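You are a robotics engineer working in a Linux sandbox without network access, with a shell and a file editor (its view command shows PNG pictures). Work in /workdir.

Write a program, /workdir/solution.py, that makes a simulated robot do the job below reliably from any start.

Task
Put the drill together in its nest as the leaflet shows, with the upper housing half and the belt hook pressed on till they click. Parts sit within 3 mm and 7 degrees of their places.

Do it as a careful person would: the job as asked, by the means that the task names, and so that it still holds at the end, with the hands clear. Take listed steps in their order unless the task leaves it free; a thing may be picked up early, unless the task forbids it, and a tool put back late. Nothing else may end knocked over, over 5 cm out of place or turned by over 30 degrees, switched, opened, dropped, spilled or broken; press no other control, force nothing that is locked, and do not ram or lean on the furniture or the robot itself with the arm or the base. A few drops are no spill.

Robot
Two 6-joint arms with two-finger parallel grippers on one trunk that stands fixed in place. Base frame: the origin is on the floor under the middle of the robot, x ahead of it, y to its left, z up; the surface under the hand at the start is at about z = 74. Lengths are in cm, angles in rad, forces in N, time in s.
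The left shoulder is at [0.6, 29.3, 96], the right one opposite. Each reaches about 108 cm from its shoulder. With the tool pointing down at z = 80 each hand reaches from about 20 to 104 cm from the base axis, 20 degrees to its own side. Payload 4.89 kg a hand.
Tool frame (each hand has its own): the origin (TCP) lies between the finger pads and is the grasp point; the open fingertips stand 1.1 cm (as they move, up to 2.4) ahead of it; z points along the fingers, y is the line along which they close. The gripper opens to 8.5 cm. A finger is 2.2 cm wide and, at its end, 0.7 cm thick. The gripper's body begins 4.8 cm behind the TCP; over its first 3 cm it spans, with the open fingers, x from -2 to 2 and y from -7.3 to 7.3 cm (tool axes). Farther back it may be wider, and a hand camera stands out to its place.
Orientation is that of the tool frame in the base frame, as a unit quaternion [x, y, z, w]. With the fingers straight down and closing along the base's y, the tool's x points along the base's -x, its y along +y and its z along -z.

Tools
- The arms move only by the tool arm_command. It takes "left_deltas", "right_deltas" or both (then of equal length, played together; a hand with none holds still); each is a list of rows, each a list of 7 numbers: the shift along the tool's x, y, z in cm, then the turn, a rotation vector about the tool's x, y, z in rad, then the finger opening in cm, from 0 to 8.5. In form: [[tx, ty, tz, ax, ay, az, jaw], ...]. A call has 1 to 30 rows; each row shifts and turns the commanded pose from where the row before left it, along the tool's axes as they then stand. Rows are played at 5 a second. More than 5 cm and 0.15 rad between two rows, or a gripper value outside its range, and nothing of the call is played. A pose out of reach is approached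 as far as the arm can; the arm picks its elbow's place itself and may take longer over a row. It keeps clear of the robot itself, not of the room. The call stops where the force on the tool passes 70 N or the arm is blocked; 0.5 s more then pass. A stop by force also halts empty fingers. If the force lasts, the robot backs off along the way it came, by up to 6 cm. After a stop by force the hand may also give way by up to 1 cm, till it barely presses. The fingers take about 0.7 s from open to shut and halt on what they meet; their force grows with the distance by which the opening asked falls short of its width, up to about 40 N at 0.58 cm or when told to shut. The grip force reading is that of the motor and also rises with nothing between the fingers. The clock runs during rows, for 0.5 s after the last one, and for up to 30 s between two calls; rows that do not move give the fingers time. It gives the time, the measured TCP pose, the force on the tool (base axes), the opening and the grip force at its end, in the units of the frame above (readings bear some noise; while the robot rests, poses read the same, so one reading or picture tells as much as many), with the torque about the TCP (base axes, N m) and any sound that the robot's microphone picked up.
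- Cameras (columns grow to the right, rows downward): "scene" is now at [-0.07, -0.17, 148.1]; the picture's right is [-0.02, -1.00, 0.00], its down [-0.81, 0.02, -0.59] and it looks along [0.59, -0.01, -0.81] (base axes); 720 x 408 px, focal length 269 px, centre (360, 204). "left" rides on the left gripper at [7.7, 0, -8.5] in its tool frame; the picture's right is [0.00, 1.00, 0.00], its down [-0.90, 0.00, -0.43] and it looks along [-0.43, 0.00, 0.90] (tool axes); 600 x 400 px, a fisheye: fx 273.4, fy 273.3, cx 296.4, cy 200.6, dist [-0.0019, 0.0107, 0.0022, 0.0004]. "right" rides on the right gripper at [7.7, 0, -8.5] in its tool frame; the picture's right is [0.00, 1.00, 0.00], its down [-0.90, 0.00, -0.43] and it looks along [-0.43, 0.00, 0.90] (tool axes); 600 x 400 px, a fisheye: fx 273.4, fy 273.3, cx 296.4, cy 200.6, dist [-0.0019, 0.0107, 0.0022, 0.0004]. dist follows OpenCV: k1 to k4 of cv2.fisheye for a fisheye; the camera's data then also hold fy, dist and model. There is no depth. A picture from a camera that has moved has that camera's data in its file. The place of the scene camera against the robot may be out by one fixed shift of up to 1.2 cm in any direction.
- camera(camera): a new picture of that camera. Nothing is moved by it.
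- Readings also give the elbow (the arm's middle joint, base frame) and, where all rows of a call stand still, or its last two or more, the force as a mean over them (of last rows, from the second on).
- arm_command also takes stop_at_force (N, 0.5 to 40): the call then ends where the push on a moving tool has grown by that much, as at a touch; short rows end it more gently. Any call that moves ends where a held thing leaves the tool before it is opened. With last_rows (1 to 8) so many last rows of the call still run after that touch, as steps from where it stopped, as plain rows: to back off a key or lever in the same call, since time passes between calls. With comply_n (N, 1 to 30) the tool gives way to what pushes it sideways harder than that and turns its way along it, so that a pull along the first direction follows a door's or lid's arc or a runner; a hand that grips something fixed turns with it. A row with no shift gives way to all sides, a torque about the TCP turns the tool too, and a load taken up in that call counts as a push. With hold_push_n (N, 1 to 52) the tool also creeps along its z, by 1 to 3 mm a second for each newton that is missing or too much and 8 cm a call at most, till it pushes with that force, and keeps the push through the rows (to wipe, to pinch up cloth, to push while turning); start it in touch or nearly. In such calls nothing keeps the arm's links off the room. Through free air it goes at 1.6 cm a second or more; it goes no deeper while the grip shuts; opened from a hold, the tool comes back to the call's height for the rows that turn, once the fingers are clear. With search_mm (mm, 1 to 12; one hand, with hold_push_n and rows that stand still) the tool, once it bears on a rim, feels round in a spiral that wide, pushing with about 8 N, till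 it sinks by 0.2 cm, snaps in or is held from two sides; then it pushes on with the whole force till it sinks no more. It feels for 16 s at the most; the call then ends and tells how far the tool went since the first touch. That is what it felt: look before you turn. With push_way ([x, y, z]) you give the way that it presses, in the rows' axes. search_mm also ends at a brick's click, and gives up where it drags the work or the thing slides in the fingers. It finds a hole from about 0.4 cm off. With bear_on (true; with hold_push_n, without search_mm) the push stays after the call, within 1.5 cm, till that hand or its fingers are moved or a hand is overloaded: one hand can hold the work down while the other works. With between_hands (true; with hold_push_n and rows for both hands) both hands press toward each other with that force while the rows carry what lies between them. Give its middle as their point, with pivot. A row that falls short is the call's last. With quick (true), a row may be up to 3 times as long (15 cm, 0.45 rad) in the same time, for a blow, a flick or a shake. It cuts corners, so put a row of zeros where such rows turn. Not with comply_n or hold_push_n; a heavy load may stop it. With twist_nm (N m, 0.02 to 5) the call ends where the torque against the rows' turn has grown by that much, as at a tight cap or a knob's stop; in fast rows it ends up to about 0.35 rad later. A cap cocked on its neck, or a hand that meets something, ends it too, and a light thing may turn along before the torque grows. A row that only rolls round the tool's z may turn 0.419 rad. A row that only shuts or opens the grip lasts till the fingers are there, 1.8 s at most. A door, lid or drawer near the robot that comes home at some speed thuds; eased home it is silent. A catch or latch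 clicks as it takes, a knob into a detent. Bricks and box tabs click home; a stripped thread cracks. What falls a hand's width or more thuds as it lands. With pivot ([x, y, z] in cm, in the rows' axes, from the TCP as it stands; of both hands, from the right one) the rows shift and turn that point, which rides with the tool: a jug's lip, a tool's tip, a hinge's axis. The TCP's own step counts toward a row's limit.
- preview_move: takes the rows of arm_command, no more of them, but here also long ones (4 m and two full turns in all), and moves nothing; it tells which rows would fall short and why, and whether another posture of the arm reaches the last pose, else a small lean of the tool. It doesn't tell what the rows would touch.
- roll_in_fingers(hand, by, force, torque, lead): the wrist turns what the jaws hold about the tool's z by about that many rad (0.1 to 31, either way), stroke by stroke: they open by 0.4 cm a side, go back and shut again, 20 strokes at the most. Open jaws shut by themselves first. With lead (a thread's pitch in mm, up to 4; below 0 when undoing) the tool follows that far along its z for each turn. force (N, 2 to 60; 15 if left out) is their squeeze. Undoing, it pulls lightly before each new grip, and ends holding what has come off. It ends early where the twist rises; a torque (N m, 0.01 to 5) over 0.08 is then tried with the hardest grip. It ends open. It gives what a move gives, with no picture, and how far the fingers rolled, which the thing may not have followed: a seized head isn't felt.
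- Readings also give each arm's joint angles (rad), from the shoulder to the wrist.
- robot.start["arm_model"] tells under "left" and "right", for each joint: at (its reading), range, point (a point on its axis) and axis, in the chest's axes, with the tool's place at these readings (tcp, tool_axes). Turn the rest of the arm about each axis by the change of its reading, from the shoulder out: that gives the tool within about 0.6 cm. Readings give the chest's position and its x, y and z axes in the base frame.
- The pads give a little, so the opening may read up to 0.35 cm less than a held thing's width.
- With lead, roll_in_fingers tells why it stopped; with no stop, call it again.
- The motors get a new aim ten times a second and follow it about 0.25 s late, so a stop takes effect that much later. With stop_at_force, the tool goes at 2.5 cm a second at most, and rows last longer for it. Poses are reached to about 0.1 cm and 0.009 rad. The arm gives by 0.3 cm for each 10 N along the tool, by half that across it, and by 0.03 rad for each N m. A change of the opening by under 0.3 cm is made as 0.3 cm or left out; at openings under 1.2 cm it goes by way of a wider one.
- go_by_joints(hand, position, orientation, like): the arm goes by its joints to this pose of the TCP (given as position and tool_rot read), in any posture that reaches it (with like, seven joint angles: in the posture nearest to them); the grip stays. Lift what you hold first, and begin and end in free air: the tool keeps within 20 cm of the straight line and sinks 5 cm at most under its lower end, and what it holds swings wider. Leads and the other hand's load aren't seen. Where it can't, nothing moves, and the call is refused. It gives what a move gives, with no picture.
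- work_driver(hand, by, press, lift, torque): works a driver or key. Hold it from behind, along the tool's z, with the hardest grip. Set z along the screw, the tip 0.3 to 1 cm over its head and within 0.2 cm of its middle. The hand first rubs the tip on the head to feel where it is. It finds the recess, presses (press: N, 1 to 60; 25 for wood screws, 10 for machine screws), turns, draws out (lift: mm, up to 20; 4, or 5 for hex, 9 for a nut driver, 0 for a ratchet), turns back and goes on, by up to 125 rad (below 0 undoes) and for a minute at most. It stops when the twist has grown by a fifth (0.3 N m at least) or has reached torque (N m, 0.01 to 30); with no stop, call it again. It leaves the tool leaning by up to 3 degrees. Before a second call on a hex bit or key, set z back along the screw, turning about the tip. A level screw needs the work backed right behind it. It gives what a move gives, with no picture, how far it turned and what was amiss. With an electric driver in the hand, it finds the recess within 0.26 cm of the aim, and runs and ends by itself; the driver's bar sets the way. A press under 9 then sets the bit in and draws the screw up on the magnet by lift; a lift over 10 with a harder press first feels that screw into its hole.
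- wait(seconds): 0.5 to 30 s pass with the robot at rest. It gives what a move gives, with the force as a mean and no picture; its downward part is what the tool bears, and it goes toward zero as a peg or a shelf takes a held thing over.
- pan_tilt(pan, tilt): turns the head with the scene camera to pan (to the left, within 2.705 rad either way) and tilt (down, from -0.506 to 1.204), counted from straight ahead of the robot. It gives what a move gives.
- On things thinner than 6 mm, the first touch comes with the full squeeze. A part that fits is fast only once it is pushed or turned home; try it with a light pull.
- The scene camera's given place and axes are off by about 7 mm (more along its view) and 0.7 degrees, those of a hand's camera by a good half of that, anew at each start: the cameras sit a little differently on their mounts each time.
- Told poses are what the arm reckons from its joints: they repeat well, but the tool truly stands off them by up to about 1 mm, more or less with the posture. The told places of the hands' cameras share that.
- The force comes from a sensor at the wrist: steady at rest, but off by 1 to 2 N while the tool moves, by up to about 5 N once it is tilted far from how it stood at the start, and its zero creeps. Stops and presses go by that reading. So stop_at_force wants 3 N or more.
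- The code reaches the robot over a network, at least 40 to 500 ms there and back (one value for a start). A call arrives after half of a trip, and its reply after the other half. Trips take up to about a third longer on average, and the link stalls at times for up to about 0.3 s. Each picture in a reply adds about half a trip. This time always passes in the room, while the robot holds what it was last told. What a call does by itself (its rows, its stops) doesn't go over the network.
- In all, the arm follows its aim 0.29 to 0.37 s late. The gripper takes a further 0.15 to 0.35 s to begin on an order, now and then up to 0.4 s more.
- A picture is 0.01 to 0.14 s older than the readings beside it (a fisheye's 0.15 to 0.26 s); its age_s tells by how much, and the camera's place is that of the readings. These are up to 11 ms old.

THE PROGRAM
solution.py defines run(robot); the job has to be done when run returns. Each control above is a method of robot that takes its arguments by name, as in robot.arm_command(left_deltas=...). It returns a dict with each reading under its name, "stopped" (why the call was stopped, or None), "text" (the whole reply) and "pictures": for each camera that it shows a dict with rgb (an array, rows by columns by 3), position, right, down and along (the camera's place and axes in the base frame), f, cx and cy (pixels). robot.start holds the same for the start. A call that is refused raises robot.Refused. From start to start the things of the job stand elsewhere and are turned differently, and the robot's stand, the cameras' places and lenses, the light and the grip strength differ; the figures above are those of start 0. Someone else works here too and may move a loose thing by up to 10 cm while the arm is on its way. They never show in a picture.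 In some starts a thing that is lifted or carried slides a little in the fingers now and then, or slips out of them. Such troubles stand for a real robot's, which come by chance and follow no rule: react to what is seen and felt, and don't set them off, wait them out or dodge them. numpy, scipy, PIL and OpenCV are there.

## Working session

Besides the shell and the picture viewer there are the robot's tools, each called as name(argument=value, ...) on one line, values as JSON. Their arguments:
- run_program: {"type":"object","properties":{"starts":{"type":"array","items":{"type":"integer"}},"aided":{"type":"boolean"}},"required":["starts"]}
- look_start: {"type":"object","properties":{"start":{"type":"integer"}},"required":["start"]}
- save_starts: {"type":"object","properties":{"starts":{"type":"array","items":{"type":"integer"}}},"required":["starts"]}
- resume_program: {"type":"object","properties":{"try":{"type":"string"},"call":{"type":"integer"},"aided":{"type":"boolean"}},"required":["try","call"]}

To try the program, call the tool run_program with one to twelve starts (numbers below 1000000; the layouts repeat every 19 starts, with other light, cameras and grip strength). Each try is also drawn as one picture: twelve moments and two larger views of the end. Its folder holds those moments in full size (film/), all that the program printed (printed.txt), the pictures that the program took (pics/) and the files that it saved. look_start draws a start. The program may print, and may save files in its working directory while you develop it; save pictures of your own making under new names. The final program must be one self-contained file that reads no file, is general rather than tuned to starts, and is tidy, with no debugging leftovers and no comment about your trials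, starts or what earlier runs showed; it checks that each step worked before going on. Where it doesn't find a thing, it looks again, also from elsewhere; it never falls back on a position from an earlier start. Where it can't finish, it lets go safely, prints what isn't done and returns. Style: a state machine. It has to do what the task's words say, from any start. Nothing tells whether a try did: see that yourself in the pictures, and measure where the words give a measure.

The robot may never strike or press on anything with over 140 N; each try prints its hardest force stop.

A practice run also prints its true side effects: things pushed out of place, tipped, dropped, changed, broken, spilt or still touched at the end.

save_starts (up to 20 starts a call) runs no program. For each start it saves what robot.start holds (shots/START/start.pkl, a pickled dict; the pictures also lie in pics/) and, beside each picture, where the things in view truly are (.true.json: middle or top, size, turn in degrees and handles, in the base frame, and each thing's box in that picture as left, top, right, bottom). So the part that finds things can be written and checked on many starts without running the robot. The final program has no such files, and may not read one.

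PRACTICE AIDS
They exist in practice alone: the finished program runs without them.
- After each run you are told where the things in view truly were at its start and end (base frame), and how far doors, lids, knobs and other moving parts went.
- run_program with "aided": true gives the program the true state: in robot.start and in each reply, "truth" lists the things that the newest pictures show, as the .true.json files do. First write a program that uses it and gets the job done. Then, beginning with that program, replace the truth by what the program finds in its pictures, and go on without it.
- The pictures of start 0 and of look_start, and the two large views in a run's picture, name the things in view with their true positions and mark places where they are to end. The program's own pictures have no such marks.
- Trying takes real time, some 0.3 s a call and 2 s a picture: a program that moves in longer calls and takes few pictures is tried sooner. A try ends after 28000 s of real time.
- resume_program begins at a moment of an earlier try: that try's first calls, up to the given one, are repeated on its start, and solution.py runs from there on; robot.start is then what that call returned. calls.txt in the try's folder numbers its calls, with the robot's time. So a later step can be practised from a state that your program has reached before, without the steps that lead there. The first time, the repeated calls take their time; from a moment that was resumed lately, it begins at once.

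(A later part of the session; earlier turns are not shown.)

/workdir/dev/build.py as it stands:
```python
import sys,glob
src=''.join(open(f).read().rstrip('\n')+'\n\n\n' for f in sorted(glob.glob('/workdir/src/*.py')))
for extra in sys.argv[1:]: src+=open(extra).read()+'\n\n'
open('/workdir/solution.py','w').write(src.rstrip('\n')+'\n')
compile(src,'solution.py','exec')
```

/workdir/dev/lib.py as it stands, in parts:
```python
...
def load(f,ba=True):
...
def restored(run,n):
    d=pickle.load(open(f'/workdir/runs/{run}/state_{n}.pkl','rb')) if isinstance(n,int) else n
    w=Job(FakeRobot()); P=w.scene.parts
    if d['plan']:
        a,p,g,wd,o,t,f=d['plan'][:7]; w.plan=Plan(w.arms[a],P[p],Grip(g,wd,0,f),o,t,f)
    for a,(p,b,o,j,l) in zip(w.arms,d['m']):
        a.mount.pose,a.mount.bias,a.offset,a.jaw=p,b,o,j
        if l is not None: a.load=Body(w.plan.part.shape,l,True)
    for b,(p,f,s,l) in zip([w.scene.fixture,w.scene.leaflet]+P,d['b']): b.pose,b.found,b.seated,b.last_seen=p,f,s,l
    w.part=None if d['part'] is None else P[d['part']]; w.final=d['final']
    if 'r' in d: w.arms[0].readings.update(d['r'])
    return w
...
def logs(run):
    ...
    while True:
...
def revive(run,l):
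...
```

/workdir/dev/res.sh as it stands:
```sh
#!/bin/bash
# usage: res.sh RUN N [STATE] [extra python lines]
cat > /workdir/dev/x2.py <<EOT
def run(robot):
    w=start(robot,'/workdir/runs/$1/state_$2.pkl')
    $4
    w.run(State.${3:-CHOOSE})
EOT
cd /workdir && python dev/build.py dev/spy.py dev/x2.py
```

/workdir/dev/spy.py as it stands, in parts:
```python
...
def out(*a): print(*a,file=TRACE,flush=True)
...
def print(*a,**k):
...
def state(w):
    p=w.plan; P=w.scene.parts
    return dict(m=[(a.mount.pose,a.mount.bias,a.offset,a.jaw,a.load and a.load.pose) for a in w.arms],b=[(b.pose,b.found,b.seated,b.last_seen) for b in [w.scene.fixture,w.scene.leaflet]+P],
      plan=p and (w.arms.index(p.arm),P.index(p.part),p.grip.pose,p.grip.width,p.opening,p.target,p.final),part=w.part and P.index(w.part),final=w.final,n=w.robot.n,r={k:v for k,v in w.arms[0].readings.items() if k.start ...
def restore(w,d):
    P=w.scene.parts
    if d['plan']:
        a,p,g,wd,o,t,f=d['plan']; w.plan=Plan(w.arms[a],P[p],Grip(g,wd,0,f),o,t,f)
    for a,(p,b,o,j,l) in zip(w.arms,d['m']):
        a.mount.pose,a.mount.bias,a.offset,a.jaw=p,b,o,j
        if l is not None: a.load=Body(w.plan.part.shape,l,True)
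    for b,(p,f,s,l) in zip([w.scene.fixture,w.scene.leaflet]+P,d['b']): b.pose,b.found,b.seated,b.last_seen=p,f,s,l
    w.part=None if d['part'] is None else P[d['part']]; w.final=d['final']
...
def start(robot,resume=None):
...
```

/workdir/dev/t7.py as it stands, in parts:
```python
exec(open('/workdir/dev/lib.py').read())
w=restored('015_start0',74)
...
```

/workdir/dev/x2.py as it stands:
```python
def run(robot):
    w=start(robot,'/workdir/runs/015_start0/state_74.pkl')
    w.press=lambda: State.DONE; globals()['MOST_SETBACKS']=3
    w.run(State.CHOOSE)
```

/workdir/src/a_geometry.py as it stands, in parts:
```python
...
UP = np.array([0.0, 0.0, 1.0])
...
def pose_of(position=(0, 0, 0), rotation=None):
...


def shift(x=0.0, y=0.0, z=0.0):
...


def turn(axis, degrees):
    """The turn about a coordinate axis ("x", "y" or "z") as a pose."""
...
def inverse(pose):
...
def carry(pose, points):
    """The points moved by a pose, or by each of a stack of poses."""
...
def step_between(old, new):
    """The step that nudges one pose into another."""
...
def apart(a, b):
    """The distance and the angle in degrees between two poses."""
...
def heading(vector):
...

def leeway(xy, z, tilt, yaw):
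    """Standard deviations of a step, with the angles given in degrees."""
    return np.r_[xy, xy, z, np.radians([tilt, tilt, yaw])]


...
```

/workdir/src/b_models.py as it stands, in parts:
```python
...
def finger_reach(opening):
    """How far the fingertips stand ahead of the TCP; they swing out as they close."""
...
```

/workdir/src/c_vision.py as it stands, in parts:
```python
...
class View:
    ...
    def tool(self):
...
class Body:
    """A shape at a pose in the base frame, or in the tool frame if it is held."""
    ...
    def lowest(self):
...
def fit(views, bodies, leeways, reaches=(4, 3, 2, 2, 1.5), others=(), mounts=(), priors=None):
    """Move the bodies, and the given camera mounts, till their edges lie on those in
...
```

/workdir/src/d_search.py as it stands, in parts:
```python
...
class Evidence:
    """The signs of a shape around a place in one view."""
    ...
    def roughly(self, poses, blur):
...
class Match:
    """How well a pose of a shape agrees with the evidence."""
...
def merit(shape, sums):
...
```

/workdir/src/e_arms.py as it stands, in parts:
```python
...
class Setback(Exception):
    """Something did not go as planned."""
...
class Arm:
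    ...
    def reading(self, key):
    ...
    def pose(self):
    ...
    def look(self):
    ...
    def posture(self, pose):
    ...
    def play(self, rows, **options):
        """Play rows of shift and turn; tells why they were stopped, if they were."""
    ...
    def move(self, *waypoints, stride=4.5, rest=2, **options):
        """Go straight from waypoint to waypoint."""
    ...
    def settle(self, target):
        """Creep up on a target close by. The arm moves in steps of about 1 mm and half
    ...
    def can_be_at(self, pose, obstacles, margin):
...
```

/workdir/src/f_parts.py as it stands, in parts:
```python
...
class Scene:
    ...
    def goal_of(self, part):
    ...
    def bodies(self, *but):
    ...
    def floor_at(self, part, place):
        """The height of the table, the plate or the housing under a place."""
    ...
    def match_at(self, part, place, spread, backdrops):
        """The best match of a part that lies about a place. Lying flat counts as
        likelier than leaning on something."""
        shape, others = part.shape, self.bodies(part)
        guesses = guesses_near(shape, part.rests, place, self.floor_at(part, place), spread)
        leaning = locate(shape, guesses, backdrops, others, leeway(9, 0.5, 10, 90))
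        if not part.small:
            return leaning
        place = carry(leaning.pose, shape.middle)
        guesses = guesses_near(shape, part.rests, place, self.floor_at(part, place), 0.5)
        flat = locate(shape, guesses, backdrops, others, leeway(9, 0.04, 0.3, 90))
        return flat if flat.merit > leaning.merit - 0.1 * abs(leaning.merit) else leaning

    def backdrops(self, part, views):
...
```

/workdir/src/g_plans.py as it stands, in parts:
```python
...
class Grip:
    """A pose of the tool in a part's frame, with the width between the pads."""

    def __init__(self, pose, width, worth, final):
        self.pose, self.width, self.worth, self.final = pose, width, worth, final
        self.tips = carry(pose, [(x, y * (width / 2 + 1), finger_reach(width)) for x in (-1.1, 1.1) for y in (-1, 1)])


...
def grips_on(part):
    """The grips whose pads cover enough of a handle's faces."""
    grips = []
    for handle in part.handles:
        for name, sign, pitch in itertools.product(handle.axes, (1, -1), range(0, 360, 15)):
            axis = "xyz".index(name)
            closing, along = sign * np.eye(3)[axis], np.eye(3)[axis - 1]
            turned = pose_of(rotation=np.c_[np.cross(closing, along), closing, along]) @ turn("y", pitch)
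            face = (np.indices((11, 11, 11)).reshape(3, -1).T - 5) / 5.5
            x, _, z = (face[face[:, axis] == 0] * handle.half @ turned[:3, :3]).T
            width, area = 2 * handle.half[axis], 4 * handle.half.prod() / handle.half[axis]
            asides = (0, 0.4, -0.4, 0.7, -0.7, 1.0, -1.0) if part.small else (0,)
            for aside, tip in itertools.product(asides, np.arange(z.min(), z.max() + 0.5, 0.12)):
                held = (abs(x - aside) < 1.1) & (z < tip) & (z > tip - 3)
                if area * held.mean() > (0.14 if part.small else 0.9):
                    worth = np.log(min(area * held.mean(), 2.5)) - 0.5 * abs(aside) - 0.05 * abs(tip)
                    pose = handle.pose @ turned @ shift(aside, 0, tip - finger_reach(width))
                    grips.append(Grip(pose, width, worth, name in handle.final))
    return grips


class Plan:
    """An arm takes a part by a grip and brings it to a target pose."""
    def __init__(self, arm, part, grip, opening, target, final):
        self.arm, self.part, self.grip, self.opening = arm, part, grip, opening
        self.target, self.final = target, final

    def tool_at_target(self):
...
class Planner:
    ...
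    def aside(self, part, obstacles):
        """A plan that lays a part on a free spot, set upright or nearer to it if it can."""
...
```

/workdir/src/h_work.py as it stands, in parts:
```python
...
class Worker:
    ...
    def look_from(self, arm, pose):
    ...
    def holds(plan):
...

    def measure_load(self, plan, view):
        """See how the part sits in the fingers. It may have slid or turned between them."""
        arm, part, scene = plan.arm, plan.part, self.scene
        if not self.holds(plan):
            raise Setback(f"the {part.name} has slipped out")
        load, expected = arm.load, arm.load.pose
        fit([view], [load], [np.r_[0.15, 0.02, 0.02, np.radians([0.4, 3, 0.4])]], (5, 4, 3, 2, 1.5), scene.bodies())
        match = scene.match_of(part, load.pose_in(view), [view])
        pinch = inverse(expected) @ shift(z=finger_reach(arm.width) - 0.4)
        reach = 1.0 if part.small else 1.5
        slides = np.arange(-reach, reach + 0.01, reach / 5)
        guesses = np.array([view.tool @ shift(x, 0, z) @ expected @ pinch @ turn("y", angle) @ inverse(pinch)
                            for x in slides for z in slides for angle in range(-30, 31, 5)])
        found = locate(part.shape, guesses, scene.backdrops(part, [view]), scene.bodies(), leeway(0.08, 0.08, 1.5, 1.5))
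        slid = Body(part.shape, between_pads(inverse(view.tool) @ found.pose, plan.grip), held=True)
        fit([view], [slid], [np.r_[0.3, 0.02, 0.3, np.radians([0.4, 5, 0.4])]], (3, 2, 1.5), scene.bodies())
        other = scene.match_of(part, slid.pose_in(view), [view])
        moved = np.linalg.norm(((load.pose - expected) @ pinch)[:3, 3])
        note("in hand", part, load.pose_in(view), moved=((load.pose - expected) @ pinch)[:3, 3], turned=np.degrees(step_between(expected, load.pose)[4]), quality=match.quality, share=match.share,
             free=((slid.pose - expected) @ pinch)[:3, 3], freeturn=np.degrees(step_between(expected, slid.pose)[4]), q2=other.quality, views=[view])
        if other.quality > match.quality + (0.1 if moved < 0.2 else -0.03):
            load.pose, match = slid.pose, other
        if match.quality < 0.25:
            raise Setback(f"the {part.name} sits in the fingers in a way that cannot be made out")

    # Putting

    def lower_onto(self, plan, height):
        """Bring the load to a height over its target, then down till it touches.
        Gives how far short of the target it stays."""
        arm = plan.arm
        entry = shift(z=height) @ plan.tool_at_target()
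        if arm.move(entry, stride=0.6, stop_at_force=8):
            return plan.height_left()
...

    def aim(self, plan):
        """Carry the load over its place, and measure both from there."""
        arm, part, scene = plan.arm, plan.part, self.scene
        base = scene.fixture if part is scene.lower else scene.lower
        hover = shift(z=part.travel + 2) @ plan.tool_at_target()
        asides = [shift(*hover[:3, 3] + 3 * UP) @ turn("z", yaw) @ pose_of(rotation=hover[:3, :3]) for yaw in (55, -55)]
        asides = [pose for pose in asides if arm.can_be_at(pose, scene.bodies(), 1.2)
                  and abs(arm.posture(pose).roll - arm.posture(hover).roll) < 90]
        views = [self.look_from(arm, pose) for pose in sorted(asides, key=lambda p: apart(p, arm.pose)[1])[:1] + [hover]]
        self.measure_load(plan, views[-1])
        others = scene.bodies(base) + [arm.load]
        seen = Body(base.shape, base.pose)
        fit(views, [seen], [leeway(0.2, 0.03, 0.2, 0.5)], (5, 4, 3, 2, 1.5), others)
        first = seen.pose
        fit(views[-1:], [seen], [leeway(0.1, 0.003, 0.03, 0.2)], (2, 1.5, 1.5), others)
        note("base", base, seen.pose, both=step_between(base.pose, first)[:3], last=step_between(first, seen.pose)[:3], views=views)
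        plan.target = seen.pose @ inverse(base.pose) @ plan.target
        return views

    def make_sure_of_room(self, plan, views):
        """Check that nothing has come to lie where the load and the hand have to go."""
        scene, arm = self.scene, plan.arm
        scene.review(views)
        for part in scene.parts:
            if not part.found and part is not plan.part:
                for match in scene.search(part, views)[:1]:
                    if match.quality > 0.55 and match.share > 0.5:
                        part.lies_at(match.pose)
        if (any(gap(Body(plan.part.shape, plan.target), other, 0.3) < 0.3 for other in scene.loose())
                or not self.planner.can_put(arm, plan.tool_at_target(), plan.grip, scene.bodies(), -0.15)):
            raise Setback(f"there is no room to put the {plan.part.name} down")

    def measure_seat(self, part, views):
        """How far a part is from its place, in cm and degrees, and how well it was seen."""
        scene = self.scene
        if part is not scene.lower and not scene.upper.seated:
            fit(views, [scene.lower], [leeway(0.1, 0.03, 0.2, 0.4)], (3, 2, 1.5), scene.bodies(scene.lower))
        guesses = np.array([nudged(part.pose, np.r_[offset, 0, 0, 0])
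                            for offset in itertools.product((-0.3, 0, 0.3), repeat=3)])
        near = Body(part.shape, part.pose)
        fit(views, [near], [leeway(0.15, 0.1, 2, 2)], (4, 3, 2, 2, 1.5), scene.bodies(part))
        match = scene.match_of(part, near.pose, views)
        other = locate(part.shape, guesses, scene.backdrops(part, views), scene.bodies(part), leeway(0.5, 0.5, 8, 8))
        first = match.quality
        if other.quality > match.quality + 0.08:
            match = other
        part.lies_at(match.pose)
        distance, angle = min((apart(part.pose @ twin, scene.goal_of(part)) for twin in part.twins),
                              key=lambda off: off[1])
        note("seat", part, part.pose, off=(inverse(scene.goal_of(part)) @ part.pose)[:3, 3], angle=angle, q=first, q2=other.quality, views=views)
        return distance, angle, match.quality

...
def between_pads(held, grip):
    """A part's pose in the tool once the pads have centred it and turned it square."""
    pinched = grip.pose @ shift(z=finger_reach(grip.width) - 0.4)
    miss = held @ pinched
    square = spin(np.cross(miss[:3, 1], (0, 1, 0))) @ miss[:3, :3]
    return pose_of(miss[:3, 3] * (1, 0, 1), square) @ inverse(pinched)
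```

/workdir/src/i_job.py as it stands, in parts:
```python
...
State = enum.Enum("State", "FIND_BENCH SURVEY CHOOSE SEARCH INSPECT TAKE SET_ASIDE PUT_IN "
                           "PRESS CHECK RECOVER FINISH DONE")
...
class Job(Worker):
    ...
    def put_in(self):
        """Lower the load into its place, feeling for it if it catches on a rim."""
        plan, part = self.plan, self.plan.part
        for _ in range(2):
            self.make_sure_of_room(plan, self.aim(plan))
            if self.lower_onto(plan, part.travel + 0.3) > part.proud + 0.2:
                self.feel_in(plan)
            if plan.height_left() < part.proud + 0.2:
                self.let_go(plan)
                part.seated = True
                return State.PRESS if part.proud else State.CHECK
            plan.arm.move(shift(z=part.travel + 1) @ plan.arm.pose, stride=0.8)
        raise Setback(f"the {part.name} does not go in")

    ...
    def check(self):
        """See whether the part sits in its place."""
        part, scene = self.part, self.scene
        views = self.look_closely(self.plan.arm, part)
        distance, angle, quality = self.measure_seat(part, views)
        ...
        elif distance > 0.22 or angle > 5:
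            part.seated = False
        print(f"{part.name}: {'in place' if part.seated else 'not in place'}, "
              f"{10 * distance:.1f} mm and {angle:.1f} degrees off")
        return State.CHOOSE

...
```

```bash
cd /workdir && cut -c1-300 runs/017_start0/trace.txt | grep -v "^ *[0-9]* \(measure\|relook\|choose\|entry\)"
```

```text
 87 grasp drive miss=[ 0.01  0.05 -0.02] width=4.40 want=4.50 force=39.10
 90 in hand drive moved=[-0.02  0.    0.01] turned=-0.20 quality=0.77 share=0.77 free=[-0.02  0.    0.03] freeturn=0.10 q2=0.77 | e-t[-0.04  0.05 -0.02] t12
 94 in hand drive moved=[ 0.  0. -0.] turned=0.08 quality=0.64 share=0.77 free=[-1.02  0.    1.45] freeturn=6.68 q2=0.21 | e-t[0.07 0.16 0.01] t11
 94 base lower both=[-0.01 -0.01 -0.  ] last=[-0.   -0.01 -0.  ] | e-t[ 0.03 -0.04  0.  ] t0
 99 touch drive left=-0.31 stopped=False force=[ 0.3 -0.3 -5.4]
107 seat drive off=[-0.11 -0.03 -0.08] angle=0.46 q=0.39 q2=0.54 | e-t[ 0.14  0.23 -0.04] t10
## drive unit: in place, 1.4 mm and 0.5 degrees off
121 grasp speed miss=[ 0.02 -0.02  0.07] width=2.72 want=2.64 force=34.50
124 in hand speed moved=[ 0.    0.01 -0.04] turned=1.85 quality=1.03 share=0.91 free=[-0.19  0.    0.24] freeturn=1.23 q2=1.14 | e-t[ 0.12 -0.04  0.04] t0
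128 in hand speed moved=[0.   0.   0.02] turned=-0.65 quality=0.88 share=0.93 free=[-0.13 -0.    0.21] freeturn=-1.65 q2=0.87 | e-t[ 0.17 -0.13 -0.21] t1
128 base lower both=[ 0.03 -0.   -0.08] last=[-0. -0. -0.] | e-t[ 0.02  0.01 -0.1 ] t0
130 touch speed left=-0.17 stopped=True force=[-0.9 -1.1  0.5]
138 seat speed off=[-0.05 -0.   -0.03] angle=0.39 q=0.69 q2=0.69 | e-t[ 0.08  0.04 -0.06] t0
## speed trigger: in place, 0.6 mm and 0.4 degrees off
160 grasp motor miss=[ 0.01  0.01 -0.  ] width=2.01 want=2.00 force=30.10
163 in hand motor moved=[0.01 0.   0.  ] turned=0.50 quality=0.93 share=0.84 free=[-0.18  0.    0.23] freeturn=-0.81 q2=0.95 | e-t[ 0.08 -0.05 -0.03] t0
167 in hand motor moved=[0.11 0.   0.  ] turned=0.75 quality=0.69 share=0.83 free=[-0.39 -0.01  0.73] freeturn=2.67 q2=0.69 | e-t[-0.08 -0.01  0.09] t0
167 base lower both=[ 0.03  0.02 -0.02] last=[ 0.    0.01 -0.  ] | e-t[ 0.04  0.06 -0.12] t0
170 touch motor left=0.59 stopped=True force=[-2.8 -0.2  0.5]
   NEW 171 {'the right tool went since the first touch': [-0.1, -0.25, -0.33]}
   STOP 171 stopped in row 2 (right hand): it sank and bears again, or is held from two sides; the commanded pose is now the measured one
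171 search motor off=[-0.16 -0.2   0.3 ] | right joints allow a turn about the tool's z of: [2.618, -3.316] the right tool went since the first touch: [-0.1, -0.25, -0.33] stopped in row 2 (right hand): it sank and bears again, or is held from two sides; the commanded pose is now the measured one
   STOP 175 stopped in row 10 (right hand): the held thing left the tool; the commanded pose is now the measured one
## PUT_IN: the right arm did not arrive: stopped in row 10 (right hand): the held thing left the tool; the commanded pose is now the measured one
200 grasp motor miss=[ 0.02 -0.01  0.03] width=2.01 want=2.00 force=31.90
203 in hand motor moved=[-0.02 -0.    0.  ] turned=-0.99 quality=0.71 share=0.84 free=[-0.26  0.    0.63] freeturn=-32.58 q2=0.66 | e-t[ 0.19 -0.04 -0.09] t1
207 in hand motor moved=[0. 0. 0.] turned=0.12 quality=0.70 share=0.85 free=[-0.21 -0.    0.84] freeturn=-15.64 q2=0.57 | e-t[ 0.21  0.01 -0.12] t1
207 base lower both=[ 0.02 -0.12 -0.01] last=[-0.  0. -0.] | e-t[ 0.03  0.02 -0.11] t0
209 touch motor left=0.09 stopped=True force=[-0.5 -0.4  1.3]
217 seat motor off=[-0.05 -0.    0.13] angle=0.99 q=0.64 q2=0.63 | e-t[ 0.09  0.02 -0.08] t0
## motor controller: in place, 1.3 mm and 1.0 degrees off
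229 grasp termina miss=[-0.01  0.05  0.01] width=1.33 want=1.26 force=34.00
   STOP 231 stopped in row 5 (right hand): the held thing left the tool; the commanded pose is now the measured one
## TAKE: the terminal block did not come up
253 grasp termina miss=[ 0.04 -0.02  0.09] width=1.33 want=1.26 force=33.40
256 in hand termina moved=[-0.05  0.01 -0.  ] turned=1.33 quality=0.84 share=0.94 free=[-0.21  0.01  0.26] freeturn=2.06 q2=0.94 | e-t[ 0.07 -0.05  0.03] t1
260 in hand termina moved=[ 0.16 -0.01 -0.  ] turned=0.43 quality=0.67 share=0.83 free=[ 0.08 -0.   -0.27] freeturn=15.10 q2=0.70 | e-t[ 0.15 -0.03  0.02] t1
260 base lower both=[-0.01 -0.   -0.  ] last=[-0.01 -0.    0.  ] | e-t[-0.02  0.01 -0.16] t0
263 touch termina left=0.22 stopped=True force=[-1.1 -0.9  0.3]
   NEW 264 {'the right tool went since the first touch': [-0.06, -0.14, 0.01]}
   STOP 264 stopped in row 2 (right hand): it sank and bears again, or is held from two sides; the commanded pose is now the measured one
264 search termina off=[-0.01 -0.15  0.21] | right joints allow a turn about the tool's z of: [4.189, -1.745] the right tool went since the first touch: [-0.06, -0.14, 0.01] stopped in row 2 (right hand): it sank and bears again, or is held from two sides; the commanded pose is now the measured one
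269 in hand termina moved=[0.16 0.   0.  ] turned=0.03 quality=0.56 share=0.86 free=[-0.13 -0.    0.21] freeturn=14.57 q2=0.72 | e-t[ 0.15 -0.22  0.38] t0
269 base lower both=[-0.11  0.07 -0.01] last=[0.02 0.02 0.  ] | e-t[ 0.    0.11 -0.16] t0
273 touch termina left=0.86 stopped=True force=[ 0.1 -0.6  0.7]
   NEW 274 {'the right tool went since the first touch': [0.03, -0.4, -0.2]}
   STOP 274 stopped in row 2 (right hand): it sank and bears again, or is held from two sides; the commanded pose is now the measured one
274 search termina off=[ 0.03 -0.37  0.63] | right joints allow a turn about the tool's z of: [4.189, -1.745] the right tool went since the first touch: [0.03, -0.4, -0.2] stopped in row 2 (right hand): it sank and bears again, or is held from two sides; the commanded pose is now the measured one
## PUT_IN: the terminal block does not go in
## Not done: terminal block, lamp module, gear selector, reversing bar, upper housing half, belt hook.
```

```bash
cd /workdir && ls runs/017_start0/*.pkl | sed 's/.*state_//' | sort -n | tr '\n' ' '; grep entry runs/017_start0/trace.txt
cat > dev/x3.py <<'EOF'
def run(robot):
    w=start(robot,'/workdir/runs/017_start0/state_208.pkl')
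    plan=w.plan; arm=plan.arm; T=plan.tool_at_target()
    def go(dx,dy):
        e=shift(z=0.9)@T@shift(dx,dy); arm.move(shift(z=e[2,3]-arm.pose[2,3])@arm.pose,stride=.6,rest=0); arm.move(e); arm.settle(e)
    def rel(): return (inverse(T)@arm.pose)[:3,3]
    for dx,dy in [(x,0) for x in (-.3,-.2,-.1,0,.1,.2,.3)]+[(0,y) for y in (-.3,-.2,-.1,.1,.2,.3)]:
        go(dx,dy); a=rel()
        st=arm.move(shift(z=-1.25)@arm.pose,stride=.2,stop_at_force=4)
        out(w.robot.n,'touch',a[:2],rel(),bool(st),arm.force,arm.reading('wrist_torque'))
    for dx,dy in [(.3,0),(-.3,0),(0,.3),(.25,-.25)]:
        go(dx,dy); a=rel()
        st=arm.move(shift(z=-1.25)@arm.pose,stride=.2,stop_at_force=4); b=rel(); t=w.robot.last['time_s']
        arm.play([np.zeros(6)]*2,hold_push_n=8,search_mm=4)
        out(w.robot.n,'search',a[:2],b,rel(),arm.force,w.robot.last['time_s']-t)
        v=arm.look(); out('   part-tool',np.array(w.robot.T['motor controller']['centre'])-arm.pose[:3,3],w.robot.T['motor controller']['tilt'],w.robot.T['motor controller']['centre'],w.robot.T['lower housing half']['centre'])
EOF
python dev/build.py dev/spy.py dev/x3.py
```

```text
runs/017_start0/views.pkl 76.pkl 98.pkl 107.pkl 129.pkl 138.pkl 142.pkl 150.pkl 169.pkl 178.pkl 187.pkl 208.pkl 217.pkl 234.pkl 243.pkl 262.pkl 272.pkl  98 entry drive miss=[-0.02  0.02 -0.01]
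129 entry speed miss=[ 0.    0.02 -0.05]
169 entry motor miss=[-0.01 -0.02  0.04]
208 entry motor miss=[-0.02  0.02  0.04]
262 entry termina miss=[ 0.01  0.04 -0.04]
272 entry termina miss=[-0.03 -0.03  0.06]
```

resume_program(try="017_start0", call=208, aided=true)

```text
start 0: the program ran to its end; ended at 636 s after 94 calls; force stops 0; side effects: dr lower is still touched; picture: runs/018_start0/film.png
truly, at the start (base frame, cm): lower housing half middle [59.4, 13.0, 76.3], turned -90.0 degrees; drive unit middle [49.8, -16.3, 77.2], turned -21.0 degrees; speed trigger middle [62.7, -53.9, 74.9], turned -33.0 degrees; motor controller middle [43.0, -45.5, 74.9], turned 87.0 degrees; terminal block middle [45.0, -37.9, 75.4], turned -113.0 degrees; lamp module middle [65.2, -15.5, 75.7], turned 62.0 degrees; gear selector middle [62.1, -34.9, 74.9], turned -101.0 degrees; reversing bar middle [51.5, -48.5, 77.4], turned -90.0 degrees; upper housing half middle [57.6, 33.5, 76.3], turned -169.0 degrees; belt hook middle [43.9, 22.6, 74.7], turned -178.0 degrees
truly, at the end (base frame, cm): lower housing half middle [59.8, -6.2, 77.0], turned -90.0 degrees; drive unit middle [66.8, -11.3, 78.7], turned -90.0 degrees; speed trigger middle [61.6, -6.5, 78.8], turned -90.0 degrees; terminal block middle [45.0, -37.9, 75.4], turned -113.0 degrees; lamp module middle [42.5, -1.0, 74.9], turned 0.0 degrees; gear selector middle [62.1, -34.9, 74.9], turned -101.0 degrees; upper housing half middle [57.6, 33.5, 76.3], turned -169.0 degrees; belt hook middle [43.9, 22.6, 74.7], turned -178.0 degrees; leaflet middle [89.7, -16.1, 87.3], turned -94.0 degrees
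```

```bash
cd /workdir && cut -c1-200 runs/018_start0/trace.txt
```

```text
214 touch [-0.29  0.05] [-0.34  0.06  0.41] False [-0.4  0.2  0.4] [-0.03 -0.05  0.  ]
220 touch [-0.14  0.05] [-0.17  0.03  0.32] False [-0.5 -0.6  0.6] [ 0.1  -0.1   0.02]
224 touch [-0.12  0.04] [-0.1   0.04  0.35] False [-0.8 -0.2  0.5] [ 0.03 -0.13  0.01]
231 touch [ 0.03 -0.05] [ 0.02 -0.05  0.36] False [-0.3  0.   0.9] [ 0.   -0.05 -0.01]
237 touch [ 0.16 -0.02] [0.15 0.03 0.37] False [-0.9  0.2  0.8] [-0.02 -0.13  0.01]
242 touch [0.17 0.04] [ 0.13 -0.04  0.4 ] False [-1.  -0.7  0.5] [ 0.1  -0.15  0.  ]
247 touch [ 0.28 -0.  ] [ 0.25 -0.01  0.34] False [-1.  -0.4  0.4] [ 0.06 -0.14  0.01]
251 touch [-0.01 -0.3 ] [-0.03 -0.29  0.36] False [-1.  -0.2  1. ] [ 0.06 -0.15  0.01]
254 touch [-0.01 -0.17] [ 0.03 -0.17  0.41] False [-1.2  0.3  0.1] [-0.03 -0.19  0.02]
261 touch [ 0.08 -0.13] [ 0.07 -0.14  0.36] False [-1.  -0.2  0.8] [ 0.03 -0.13  0.01]
267 touch [-0.03  0.08] [0.01 0.07 0.35] False [-0.8 -0.2 -0.3] [ 0.02 -0.13  0.02]
272 touch [0.02 0.2 ] [0.01 0.25 0.36] False [-0.9 -0.8 -0.1] [ 0.11 -0.15  0.03]
277 touch [0.04 0.35] [0.03 0.34 0.24] False [-0.7 -0.6 -0.1] [ 0.09 -0.11  0.  ]
   NEW 281 {'the right tool went since the first touch': [0.12, 0.61, -0.33]}
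281 search [0.29 0.04] [0.27 0.04 0.38] [0.12 0.69 1.  ] [-6.8 -3.4  8.6] 17.399999999999977
   part-tool [-15.44 -50.52  -5.29] 90 [41.8, -54.5, 75.0] [59.9, -6.1, 77.0]
   NEW 286 {'the right tool went since the first touch': [-0.3, 0.18, -0.27]}
286 search [-0.3  -0.02] [-0.32 -0.01  0.4 ] [-0.05  0.25  1.03] [-6.5 -5.7 11.1] 17.399999999999977
   part-tool [-15.63 -50.14  -5.3 ] 90 [41.8, -54.5, 75.0] [60.0, -6.3, 77.0]
   NEW 295 {'the right tool went since the first touch': [-0.14, -0.29, -0.38]}
295 search [0.03 0.25] [-0.01  0.27  0.28] [ 0.12 -0.01  1.01] [2.1 1.9 5.6] 17.5
   part-tool [-15.5  -49.83  -5.31] 90 [41.8, -54.5, 75.0] [59.9, -6.2, 77.0]
   NEW 301 {'the right tool went since the first touch': [-0.35, 0.26, -0.43]}
301 search [ 0.25 -0.2 ] [ 0.27 -0.21  0.36] [0.6  0.08 1.01] [ 4.6 -1.1  6.5] 17.200000000000045
   part-tool [-14.99 -49.95  -5.28] 90 [41.8, -54.5, 75.0] [59.8, -6.2, 77.0]
```

```bash
cd /workdir && python - <<'EOF'
p='src/h_work.py'; s=open(p).read()
a=s.index('    def measure_load('); b=s.index('    # Putting')
s=s[:a]+'''    def measure_load(self, plan, view):
        """See how the part sits in the fingers: it may have slid down or swung between them."""
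        arm, part, scene = plan.arm, plan.part, self.scene
        if not self.holds(plan):
            raise Setback(f"the {part.name} has slipped out")
        expected, down = arm.load.pose, -view.tool[2, :3] * (1, 0, 1)
        pinch = shift(*carry(inverse(plan.grip.pose), plan.grip.pinch))
        slips = np.array(list(itertools.product(np.arange(-0.4, 1.5, 0.05), range(-60, 61, 2))))
        guesses = np.array([shift(*slide * down) @ pinch @ turn("y", swing) @ inverse(pinch) @ expected
                            for slide, swing in slips])
        evidence = Evidence(scene.backdrops(part, [view])[0], part.shape,
                            carry(view.tool @ expected, part.shape.middle), part.shape.radius + 2)
        merits = merit(part.shape, evidence.roughly(view.tool @ guesses, 0.05))
        merits -= 0.05 * abs(merits.max()) * np.hypot(slips[:, 0] / 0.3, slips[:, 1] / 8) ** 0.7
        seen = Body(part.shape, guesses[merits.argmax()], held=True)
        fit([view], [seen], [np.r_[0.01 + 0.1 * abs(down), np.radians([0.3, 1.5, 0.3])]], (3, 2, 1.5), scene.bodies())
        kept, slipped = (Match(view.tool @ pose, [evidence]) for pose in (expected, seen.pose))
        distance, angle = apart(expected, seen.pose)
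        note("in hand", part, kept.pose, slip=slips[merits.argmax()], moved=(seen.pose - expected)[:3, 3], turned=np.degrees(step_between(expected, seen.pose)[4]), quality=kept.quality, q2=slipped.quality, views=[view])
        if not part.small or ((distance > 0.2 or angle > 5) and slipped.quality > kept.quality + 0.1):
            arm.load.pose, kept = seen.pose, slipped
        if kept.quality < 0.25:
            raise Setback(f"the {part.name} sits in the fingers in a way that cannot be made out")

'''+s[b:]
a=s.index('    def aim('); b=s.index('    def make_sure_of_room')
s=s[:a]+'''    def aim(self, plan):
        """Carry the load over its place, and measure both from there. A housing half
        hides its place, so that is first seen with the hand turned aside."""
        arm, part, scene = plan.arm, plan.part, self.scene
        base = scene.fixture if part is scene.lower else scene.upper if part is scene.hook else scene.lower
        hover = shift(z=part.travel + 2) @ plan.tool_at_target()
        asides = [shift(*hover[:3, 3] + 3 * UP) @ turn("z", yaw) @ pose_of(rotation=hover[:3, :3])
                  for yaw in (55, -55) if part is scene.upper]
        asides = [pose for pose in asides if arm.can_be_at(pose, scene.bodies(), 1.2)
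                  and abs(arm.posture(pose).roll - arm.posture(hover).roll) < 90]
        views = [self.look_from(arm, pose) for pose in sorted(asides, key=lambda p: apart(p, arm.pose)[1])[:1] + [hover]]
        self.measure_load(plan, views[-1])
        seen = Body(base.shape, base.pose)
        fit(views, [seen], [leeway(0.2, 0.001, 0.01, 0.5)], (5, 4, 3, 2, 1.5), scene.bodies(base) + [arm.load])
        note("base", base, seen.pose, moved=step_between(base.pose, seen.pose)[:3], views=views)
        plan.target = seen.pose @ inverse(base.pose) @ plan.aim
        return views

'''+s[b:]
s=s.replace('''            fit(views, [scene.lower], [leeway(0.1, 0.03, 0.2, 0.4)], (3, 2, 1.5), scene.bodies(scene.lower))
''','''            fit(views, [scene.lower], [leeway(0.1, 0.001, 0.01, 0.4)], (3, 2, 1.5), scene.bodies(scene.lower))
''')
s=s.replace('''    pinched = grip.pose @ shift(z=finger_reach(grip.width) - 0.4)
''','''    pinched = pose_of(grip.pinch, grip.pose[:3, :3])
''')
open(p,'w').write(s)

p='src/g_plans.py'; s=open(p).read()
s=s.replace('''    """A pose of the tool in a part's frame, with the width between the pads."""

    def __init__(self, pose, width, worth, final):
        self.pose, self.width, self.worth, self.final = pose, width, worth, final
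''','''    """A pose of the tool in a part's frame, with the width between the pads and the
    middle of what they cover."""

    def __init__(self, pose, width, pinch, worth, final):
        self.pose, self.width, self.pinch, self.worth, self.final = pose, width, pinch, worth, final
''')
s=s.replace('''                    grips.append(Grip(pose, width, worth, name in handle.final))''','''                    pinch = carry(handle.pose @ turned, (x[held].mean(), 0, z[held].mean()))
                    grips.append(Grip(pose, width, pinch, worth, name in handle.final))''')
s=s.replace("self.target, self.final = target, final","self.aim, self.target, self.final = target, target, final")
open(p,'w').write(s)

p='src/f_parts.py'; s=open(p).read()
s=s.replace('''        return flat if flat.merit > leaning.merit - 0.1 * abs(leaning.merit) else leaning
''','''        if flat.merit < leaning.merit - 0.1 * abs(leaning.merit):
            return leaning
        flat.pose = shift(z=self.floor_at(part, place) - Body(shape, flat.pose).lowest()) @ flat.pose
        return flat
''')
open(p,'w').write(s)

p='src/i_job.py'; s=open(p).read()
s=s.replace('''            part.seated = False
        print(''','''            part.seated = False
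        elif part is scene.lower:
            part.pose = levelled(part.pose, scene.goal_of(part)[2, 3])
        print(''')
s=s.replace("part.proud + 0.2","part.proud + 0.27")
open(p,'w').write(s)
p='src/a_geometry.py'; s=open(p).read()
s=s.replace('''def leeway(''','''def levelled(pose, height):
    return shift(*pose[:2, 3], height) @ turn("z", heading(pose[:3, 0]))


def leeway(''')
open(p,'w').write(s)
for p in ('dev/spy.py','dev/lib.py'):
    s=open(p).read()
    s=s.replace("p.opening,p.target,p.final)","p.opening,p.target,p.final,p.grip.pinch,p.aim)")
    s=s.replace("a,p,g,wd,o,t,f=d['plan']; w.plan=Plan(w.arms[a],P[p],Grip(g,wd,0,f),o,t,f)","a,p,g,wd,o,t,f,pi,ai=d['plan']; w.plan=Plan(w.arms[a],P[p],Grip(g,wd,pi,0,f),o,t,f); w.plan.aim=ai")
    s=s.replace("a,p,g,wd,o,t,f=d['plan'][:7]; w.plan=Plan(w.arms[a],P[p],Grip(g,wd,0,f),o,t,f)","a,p,g,wd,o,t,f=d['plan'][:7]; w.plan=Plan(w.arms[a],P[p],Grip(g,wd,d['plan'][7] if len(d['plan'])>7 else carry(g,(0,0,finger_reach(wd)-.4)),0,f),o,t,f)")
    open(p,'w').write(s)
EOF
cat > dev/t8.py <<'EOF'
exec(open('/workdir/dev/lib.py').read())
import time
for run in sys.argv[1:]:
  first={}
  for l in logs(run):
    if l['tag']!='in hand': continue
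    w,V=revive(run,l); plan=w.plan; t=l['truth'][l['name']]
    def note(tag,part,pose,views=None,**k): print(run[:3],l['n'],l['name'][:8],'e-t',(carry(pose,part.shape.middle)-t['centre']).round(2),' '.join(f'{a}={np.round(b,2)}' for a,b in k.items()))
    if 'r' not in l['state']: continue
    t0=time.time()
    try: w.measure_load(plan,V[0])
    except Setback as e: print('   ',e)
print(time.time()-t0)
EOF
python dev/t8.py 015_start0 016_start0 017_start0
```

```text
015 59 lower ho e-t [ 0.04 -0.04  0.02] slip=[-0.  0.] moved=[-0.   -0.   -0.01] turned=-0.08 quality=0.58 q2=0.58
015 63 lower ho e-t [0.02 0.   0.02] slip=[-0.  0.] moved=[ 0.    0.02 -0.01] turned=-0.0 quality=0.71 q2=0.75
015 91 drive un e-t [-0.51  0.23  1.27] slip=[  0.5 -48. ] moved=[-0.75 -0.    2.27] turned=-48.32 quality=-0.03 q2=0.43
016 89 drive un e-t [0.04 0.01 0.05] slip=[-0.  0.] moved=[0.   0.   0.02] turned=0.13 quality=0.8 q2=0.8
016 91 drive un e-t [-0.    0.03  0.36] slip=[0.25 2.  ] moved=[ 0.01 -0.    0.33] turned=1.79 quality=0.6 q2=0.83
016 112 drive un e-t [-0.02 -0.02  0.13] slip=[-0.  0.] moved=[0.   0.   0.03] turned=0.22 quality=0.8 q2=0.8
016 114 drive un e-t [-0.05 -0.04  0.02] slip=[-0.  0.] moved=[ 0.   -0.    0.02] turned=0.18 quality=0.86 q2=0.85
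017 90 drive un e-t [-0.04  0.05 -0.02] slip=[-0.  0.] moved=[0.   0.   0.02] turned=0.14 quality=0.77 q2=0.77
017 94 drive un e-t [0.07 0.16 0.01] slip=[-0.  0.] moved=[0.   0.   0.01] turned=0.04 quality=0.64 q2=0.64
017 124 speed tr e-t [ 0.12 -0.04  0.04] slip=[0.05 0.  ] moved=[-0.    0.    0.03] turned=0.43 quality=1.03 q2=1.08
017 128 speed tr e-t [ 0.17 -0.13 -0.21] slip=[-0.  0.] moved=[-0.  0.  0.] turned=-0.04 quality=0.88 q2=0.88
017 163 motor co e-t [ 0.08 -0.05 -0.03] slip=[-0.  2.] moved=[ 0.02  0.   -0.  ] turned=0.83 quality=0.93 q2=0.95
017 167 motor co e-t [-0.08 -0.01  0.09] slip=[-0.05  0.  ] moved=[0. 0. 0.] turned=0.13 quality=0.69 q2=0.7
017 203 motor co e-t [ 0.19 -0.04 -0.09] slip=[-0.  0.] moved=[-0. -0.  0.] turned=-0.07 quality=0.71 q2=0.71
017 207 motor co e-t [ 0.21  0.01 -0.12] slip=[-0.  0.] moved=[-0.  0.  0.] turned=0.04 quality=0.7 q2=0.7
017 256 terminal e-t [ 0.07 -0.05  0.03] slip=[0.1 2. ] moved=[0.02 0.   0.08] turned=1.81 quality=0.84 q2=0.87
017 260 terminal e-t [ 0.15 -0.03  0.02] slip=[-0.  2.] moved=[ 0.03 -0.    0.05] turned=1.63 quality=0.67 q2=0.71
017 269 terminal e-t [ 0.15 -0.22  0.38] slip=[0.05 2.  ] moved=[0.03 0.   0.06] turned=1.66 quality=0.56 q2=0.65
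0.16112542152404785
```

```bash
cd /workdir && python - <<'EOF'
p='src/h_work.py'; s=open(p).read()
a=s.index('        slips = np.array('); b=s.index('    # Putting')
s=s[:a]+'''        slips = np.array(list(itertools.product(np.arange(-0.4, 1.5, 0.05), range(-60, 61, 2))))
        guesses = np.array([shift(*slide * down) @ pinch @ turn("y", swing) @ inverse(pinch) @ expected
                            for slide, swing in slips])
        evidence = Evidence(scene.backdrops(part, [view])[0], part.shape,
                            carry(view.tool @ expected, part.shape.middle), part.shape.radius + 2)
        merits = merit(part.shape, evidence.roughly(view.tool @ guesses, 0.05))
        merits -= 0.05 * abs(merits.max()) * np.hypot(slips[:, 0] / 0.3, slips[:, 1] / 8) ** 0.7
        steady = part.small and abs(slips[:, 1][merits.argmax()]) < 5
        best = np.where(slips[:, 1] == 0, merits, -np.inf).argmax() if steady else merits.argmax()
        arm.load.pose = guesses[best]
        fit([view], [arm.load], [np.r_[0.005 + 0.1 * abs(down), np.radians([0.2, 0.1 if steady else 1.5, 0.2])]],
            (3, 2, 1.5), scene.bodies())
        quality = Match(view.tool @ arm.load.pose, [evidence]).quality
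        note("in hand", part, view.tool @ expected, slip=slips[best], moved=(arm.load.pose - expected)[:3, 3], turned=np.degrees(step_between(expected, arm.load.pose)[4]), quality=quality, views=[view])
        if quality < 0.25:
            arm.load.pose = expected
            raise Setback(f"the {part.name} sits in the fingers in a way that cannot be made out")

'''+s[b:]
open(p,'w').write(s)
EOF
cat > dev/x3.py <<'EOF'
def probe(w,plan):
    arm=plan.arm; T=plan.tool_at_target(); name=plan.part.name
    def go(dx,dy):
        e=shift(z=plan.part.travel)@T@shift(dx,dy); arm.move(shift(z=e[2,3]-arm.pose[2,3])@arm.pose,stride=.6,rest=0); arm.move(e); arm.settle(e)
    def rel(): return (inverse(T)@arm.pose)[:3,3]*(1,1,-1)
    for dx,dy in [(x,0) for x in (-.3,-.2,-.1,0,.1,.2,.3)]+[(0,y) for y in (-.3,-.2,-.1,.1,.2,.3)]:
        go(dx,dy); a=rel()
        st=arm.move(shift(z=-plan.part.travel-.35)@arm.pose,stride=.2,stop_at_force=4)
        out(w.robot.n,' t',a[:2],rel(),int(bool(st)),arm.force)
    for dx,dy in [(.3,0),(-.3,0),(0,.3),(.25,-.25)]:
        go(dx,dy); a=rel()
        st=arm.move(shift(z=-plan.part.travel-.35)@arm.pose,stride=.2,stop_at_force=4); b=rel(); t=w.robot.last['time_s']
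        st=arm.play([np.zeros(6)]*2,hold_push_n=8,search_mm=4)
        out(w.robot.n,' search',a[:2],b,rel(),arm.force,round(w.robot.last['time_s']-t,1))
        v=arm.look(); out('   part-est',np.array(w.robot.T[name]['centre'])-carry(arm.pose@arm.load.pose,plan.part.shape.middle),w.robot.T[name]['tilt'],w.robot.T[name]['centre'],w.robot.T['lower housing half']['centre'])
    go(0,0)
def run(robot):
    w=start(robot); w.press=lambda: State.DONE; globals()['MOST_SETBACKS']=6
    old=w.lower_onto; done=set()
    def lo(plan,h):
        if plan.final and plan.part.name in('motor controller','lamp module') and plan.part.name not in done:
            done.add(plan.part.name); probe(w,plan)
        return old(plan,h)
    w.lower_onto=lo
    w.run()
EOF
python dev/build.py dev/spy.py dev/x3.py
```

```text
(no output)
```

run_program(starts=[19], aided=true)

```text
start 19: the program ran to its end; ended at 1439 s after 594 calls; force stops 0; side effects: none; picture: runs/019_start19/film.png
truly, at the start (base frame, cm): lower housing half middle [59.4, 13.0, 76.3], turned -90.0 degrees; drive unit middle [49.8, -16.3, 77.2], turned -21.0 degrees; speed trigger middle [62.7, -53.9, 74.9], turned -33.0 degrees; motor controller middle [43.0, -45.5, 74.9], turned 87.0 degrees; terminal block middle [45.0, -37.9, 75.4], turned -113.0 degrees; lamp module middle [65.2, -15.5, 75.7], turned 62.0 degrees; gear selector middle [62.1, -34.9, 74.9], turned -101.0 degrees; reversing bar middle [51.5, -48.5, 77.4], turned -90.0 degrees; upper housing half middle [57.6, 33.5, 76.3], turned -169.0 degrees; belt hook middle [43.9, 22.6, 74.7], turned -178.0 degrees
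truly, at the end (base frame, cm): lower housing half middle [60.0, -6.2, 77.1], turned -90.0 degrees; drive unit middle [66.8, -11.4, 78.7], turned -90.0 degrees; speed trigger middle [61.7, -6.6, 78.8], turned -91.0 degrees; motor controller middle [57.3, -4.5, 78.9], turned 90.0 degrees; terminal block middle [51.3, -5.6, 78.8], turned -90.0 degrees; lamp module middle [51.6, -8.7, 78.9], turned -91.0 degrees; reversing bar middle [51.5, -48.5, 77.4], turned -90.0 degrees; upper housing half middle [57.6, 33.5, 76.3], turned -169.0 degrees; belt hook middle [43.9, 22.6, 74.7], turned -178.0 degrees
lower housing half: in place, 0.6 mm and 0.5 degrees off
drive unit: in place, 0.6 mm and 0.2 degrees off
speed trigger: in place, 0.2 mm and 2.4 degrees off
motor controller: in place, 1.0 mm and 0.6 degrees off
terminal block: in place, 0.2 mm and 1.0 degrees off
lamp module: not in place, 2.6 mm and 12.9 degrees off
lamp module: not in place, 3.6 mm and 46.3 degrees off
lamp module: not in place, 3.6 mm and 46.9 degrees off
lamp module: not in place, 4.1 mm and 25.9 degrees off
Not done: lamp module, gear selector, reversing bar, upper housing half, belt hook.
```

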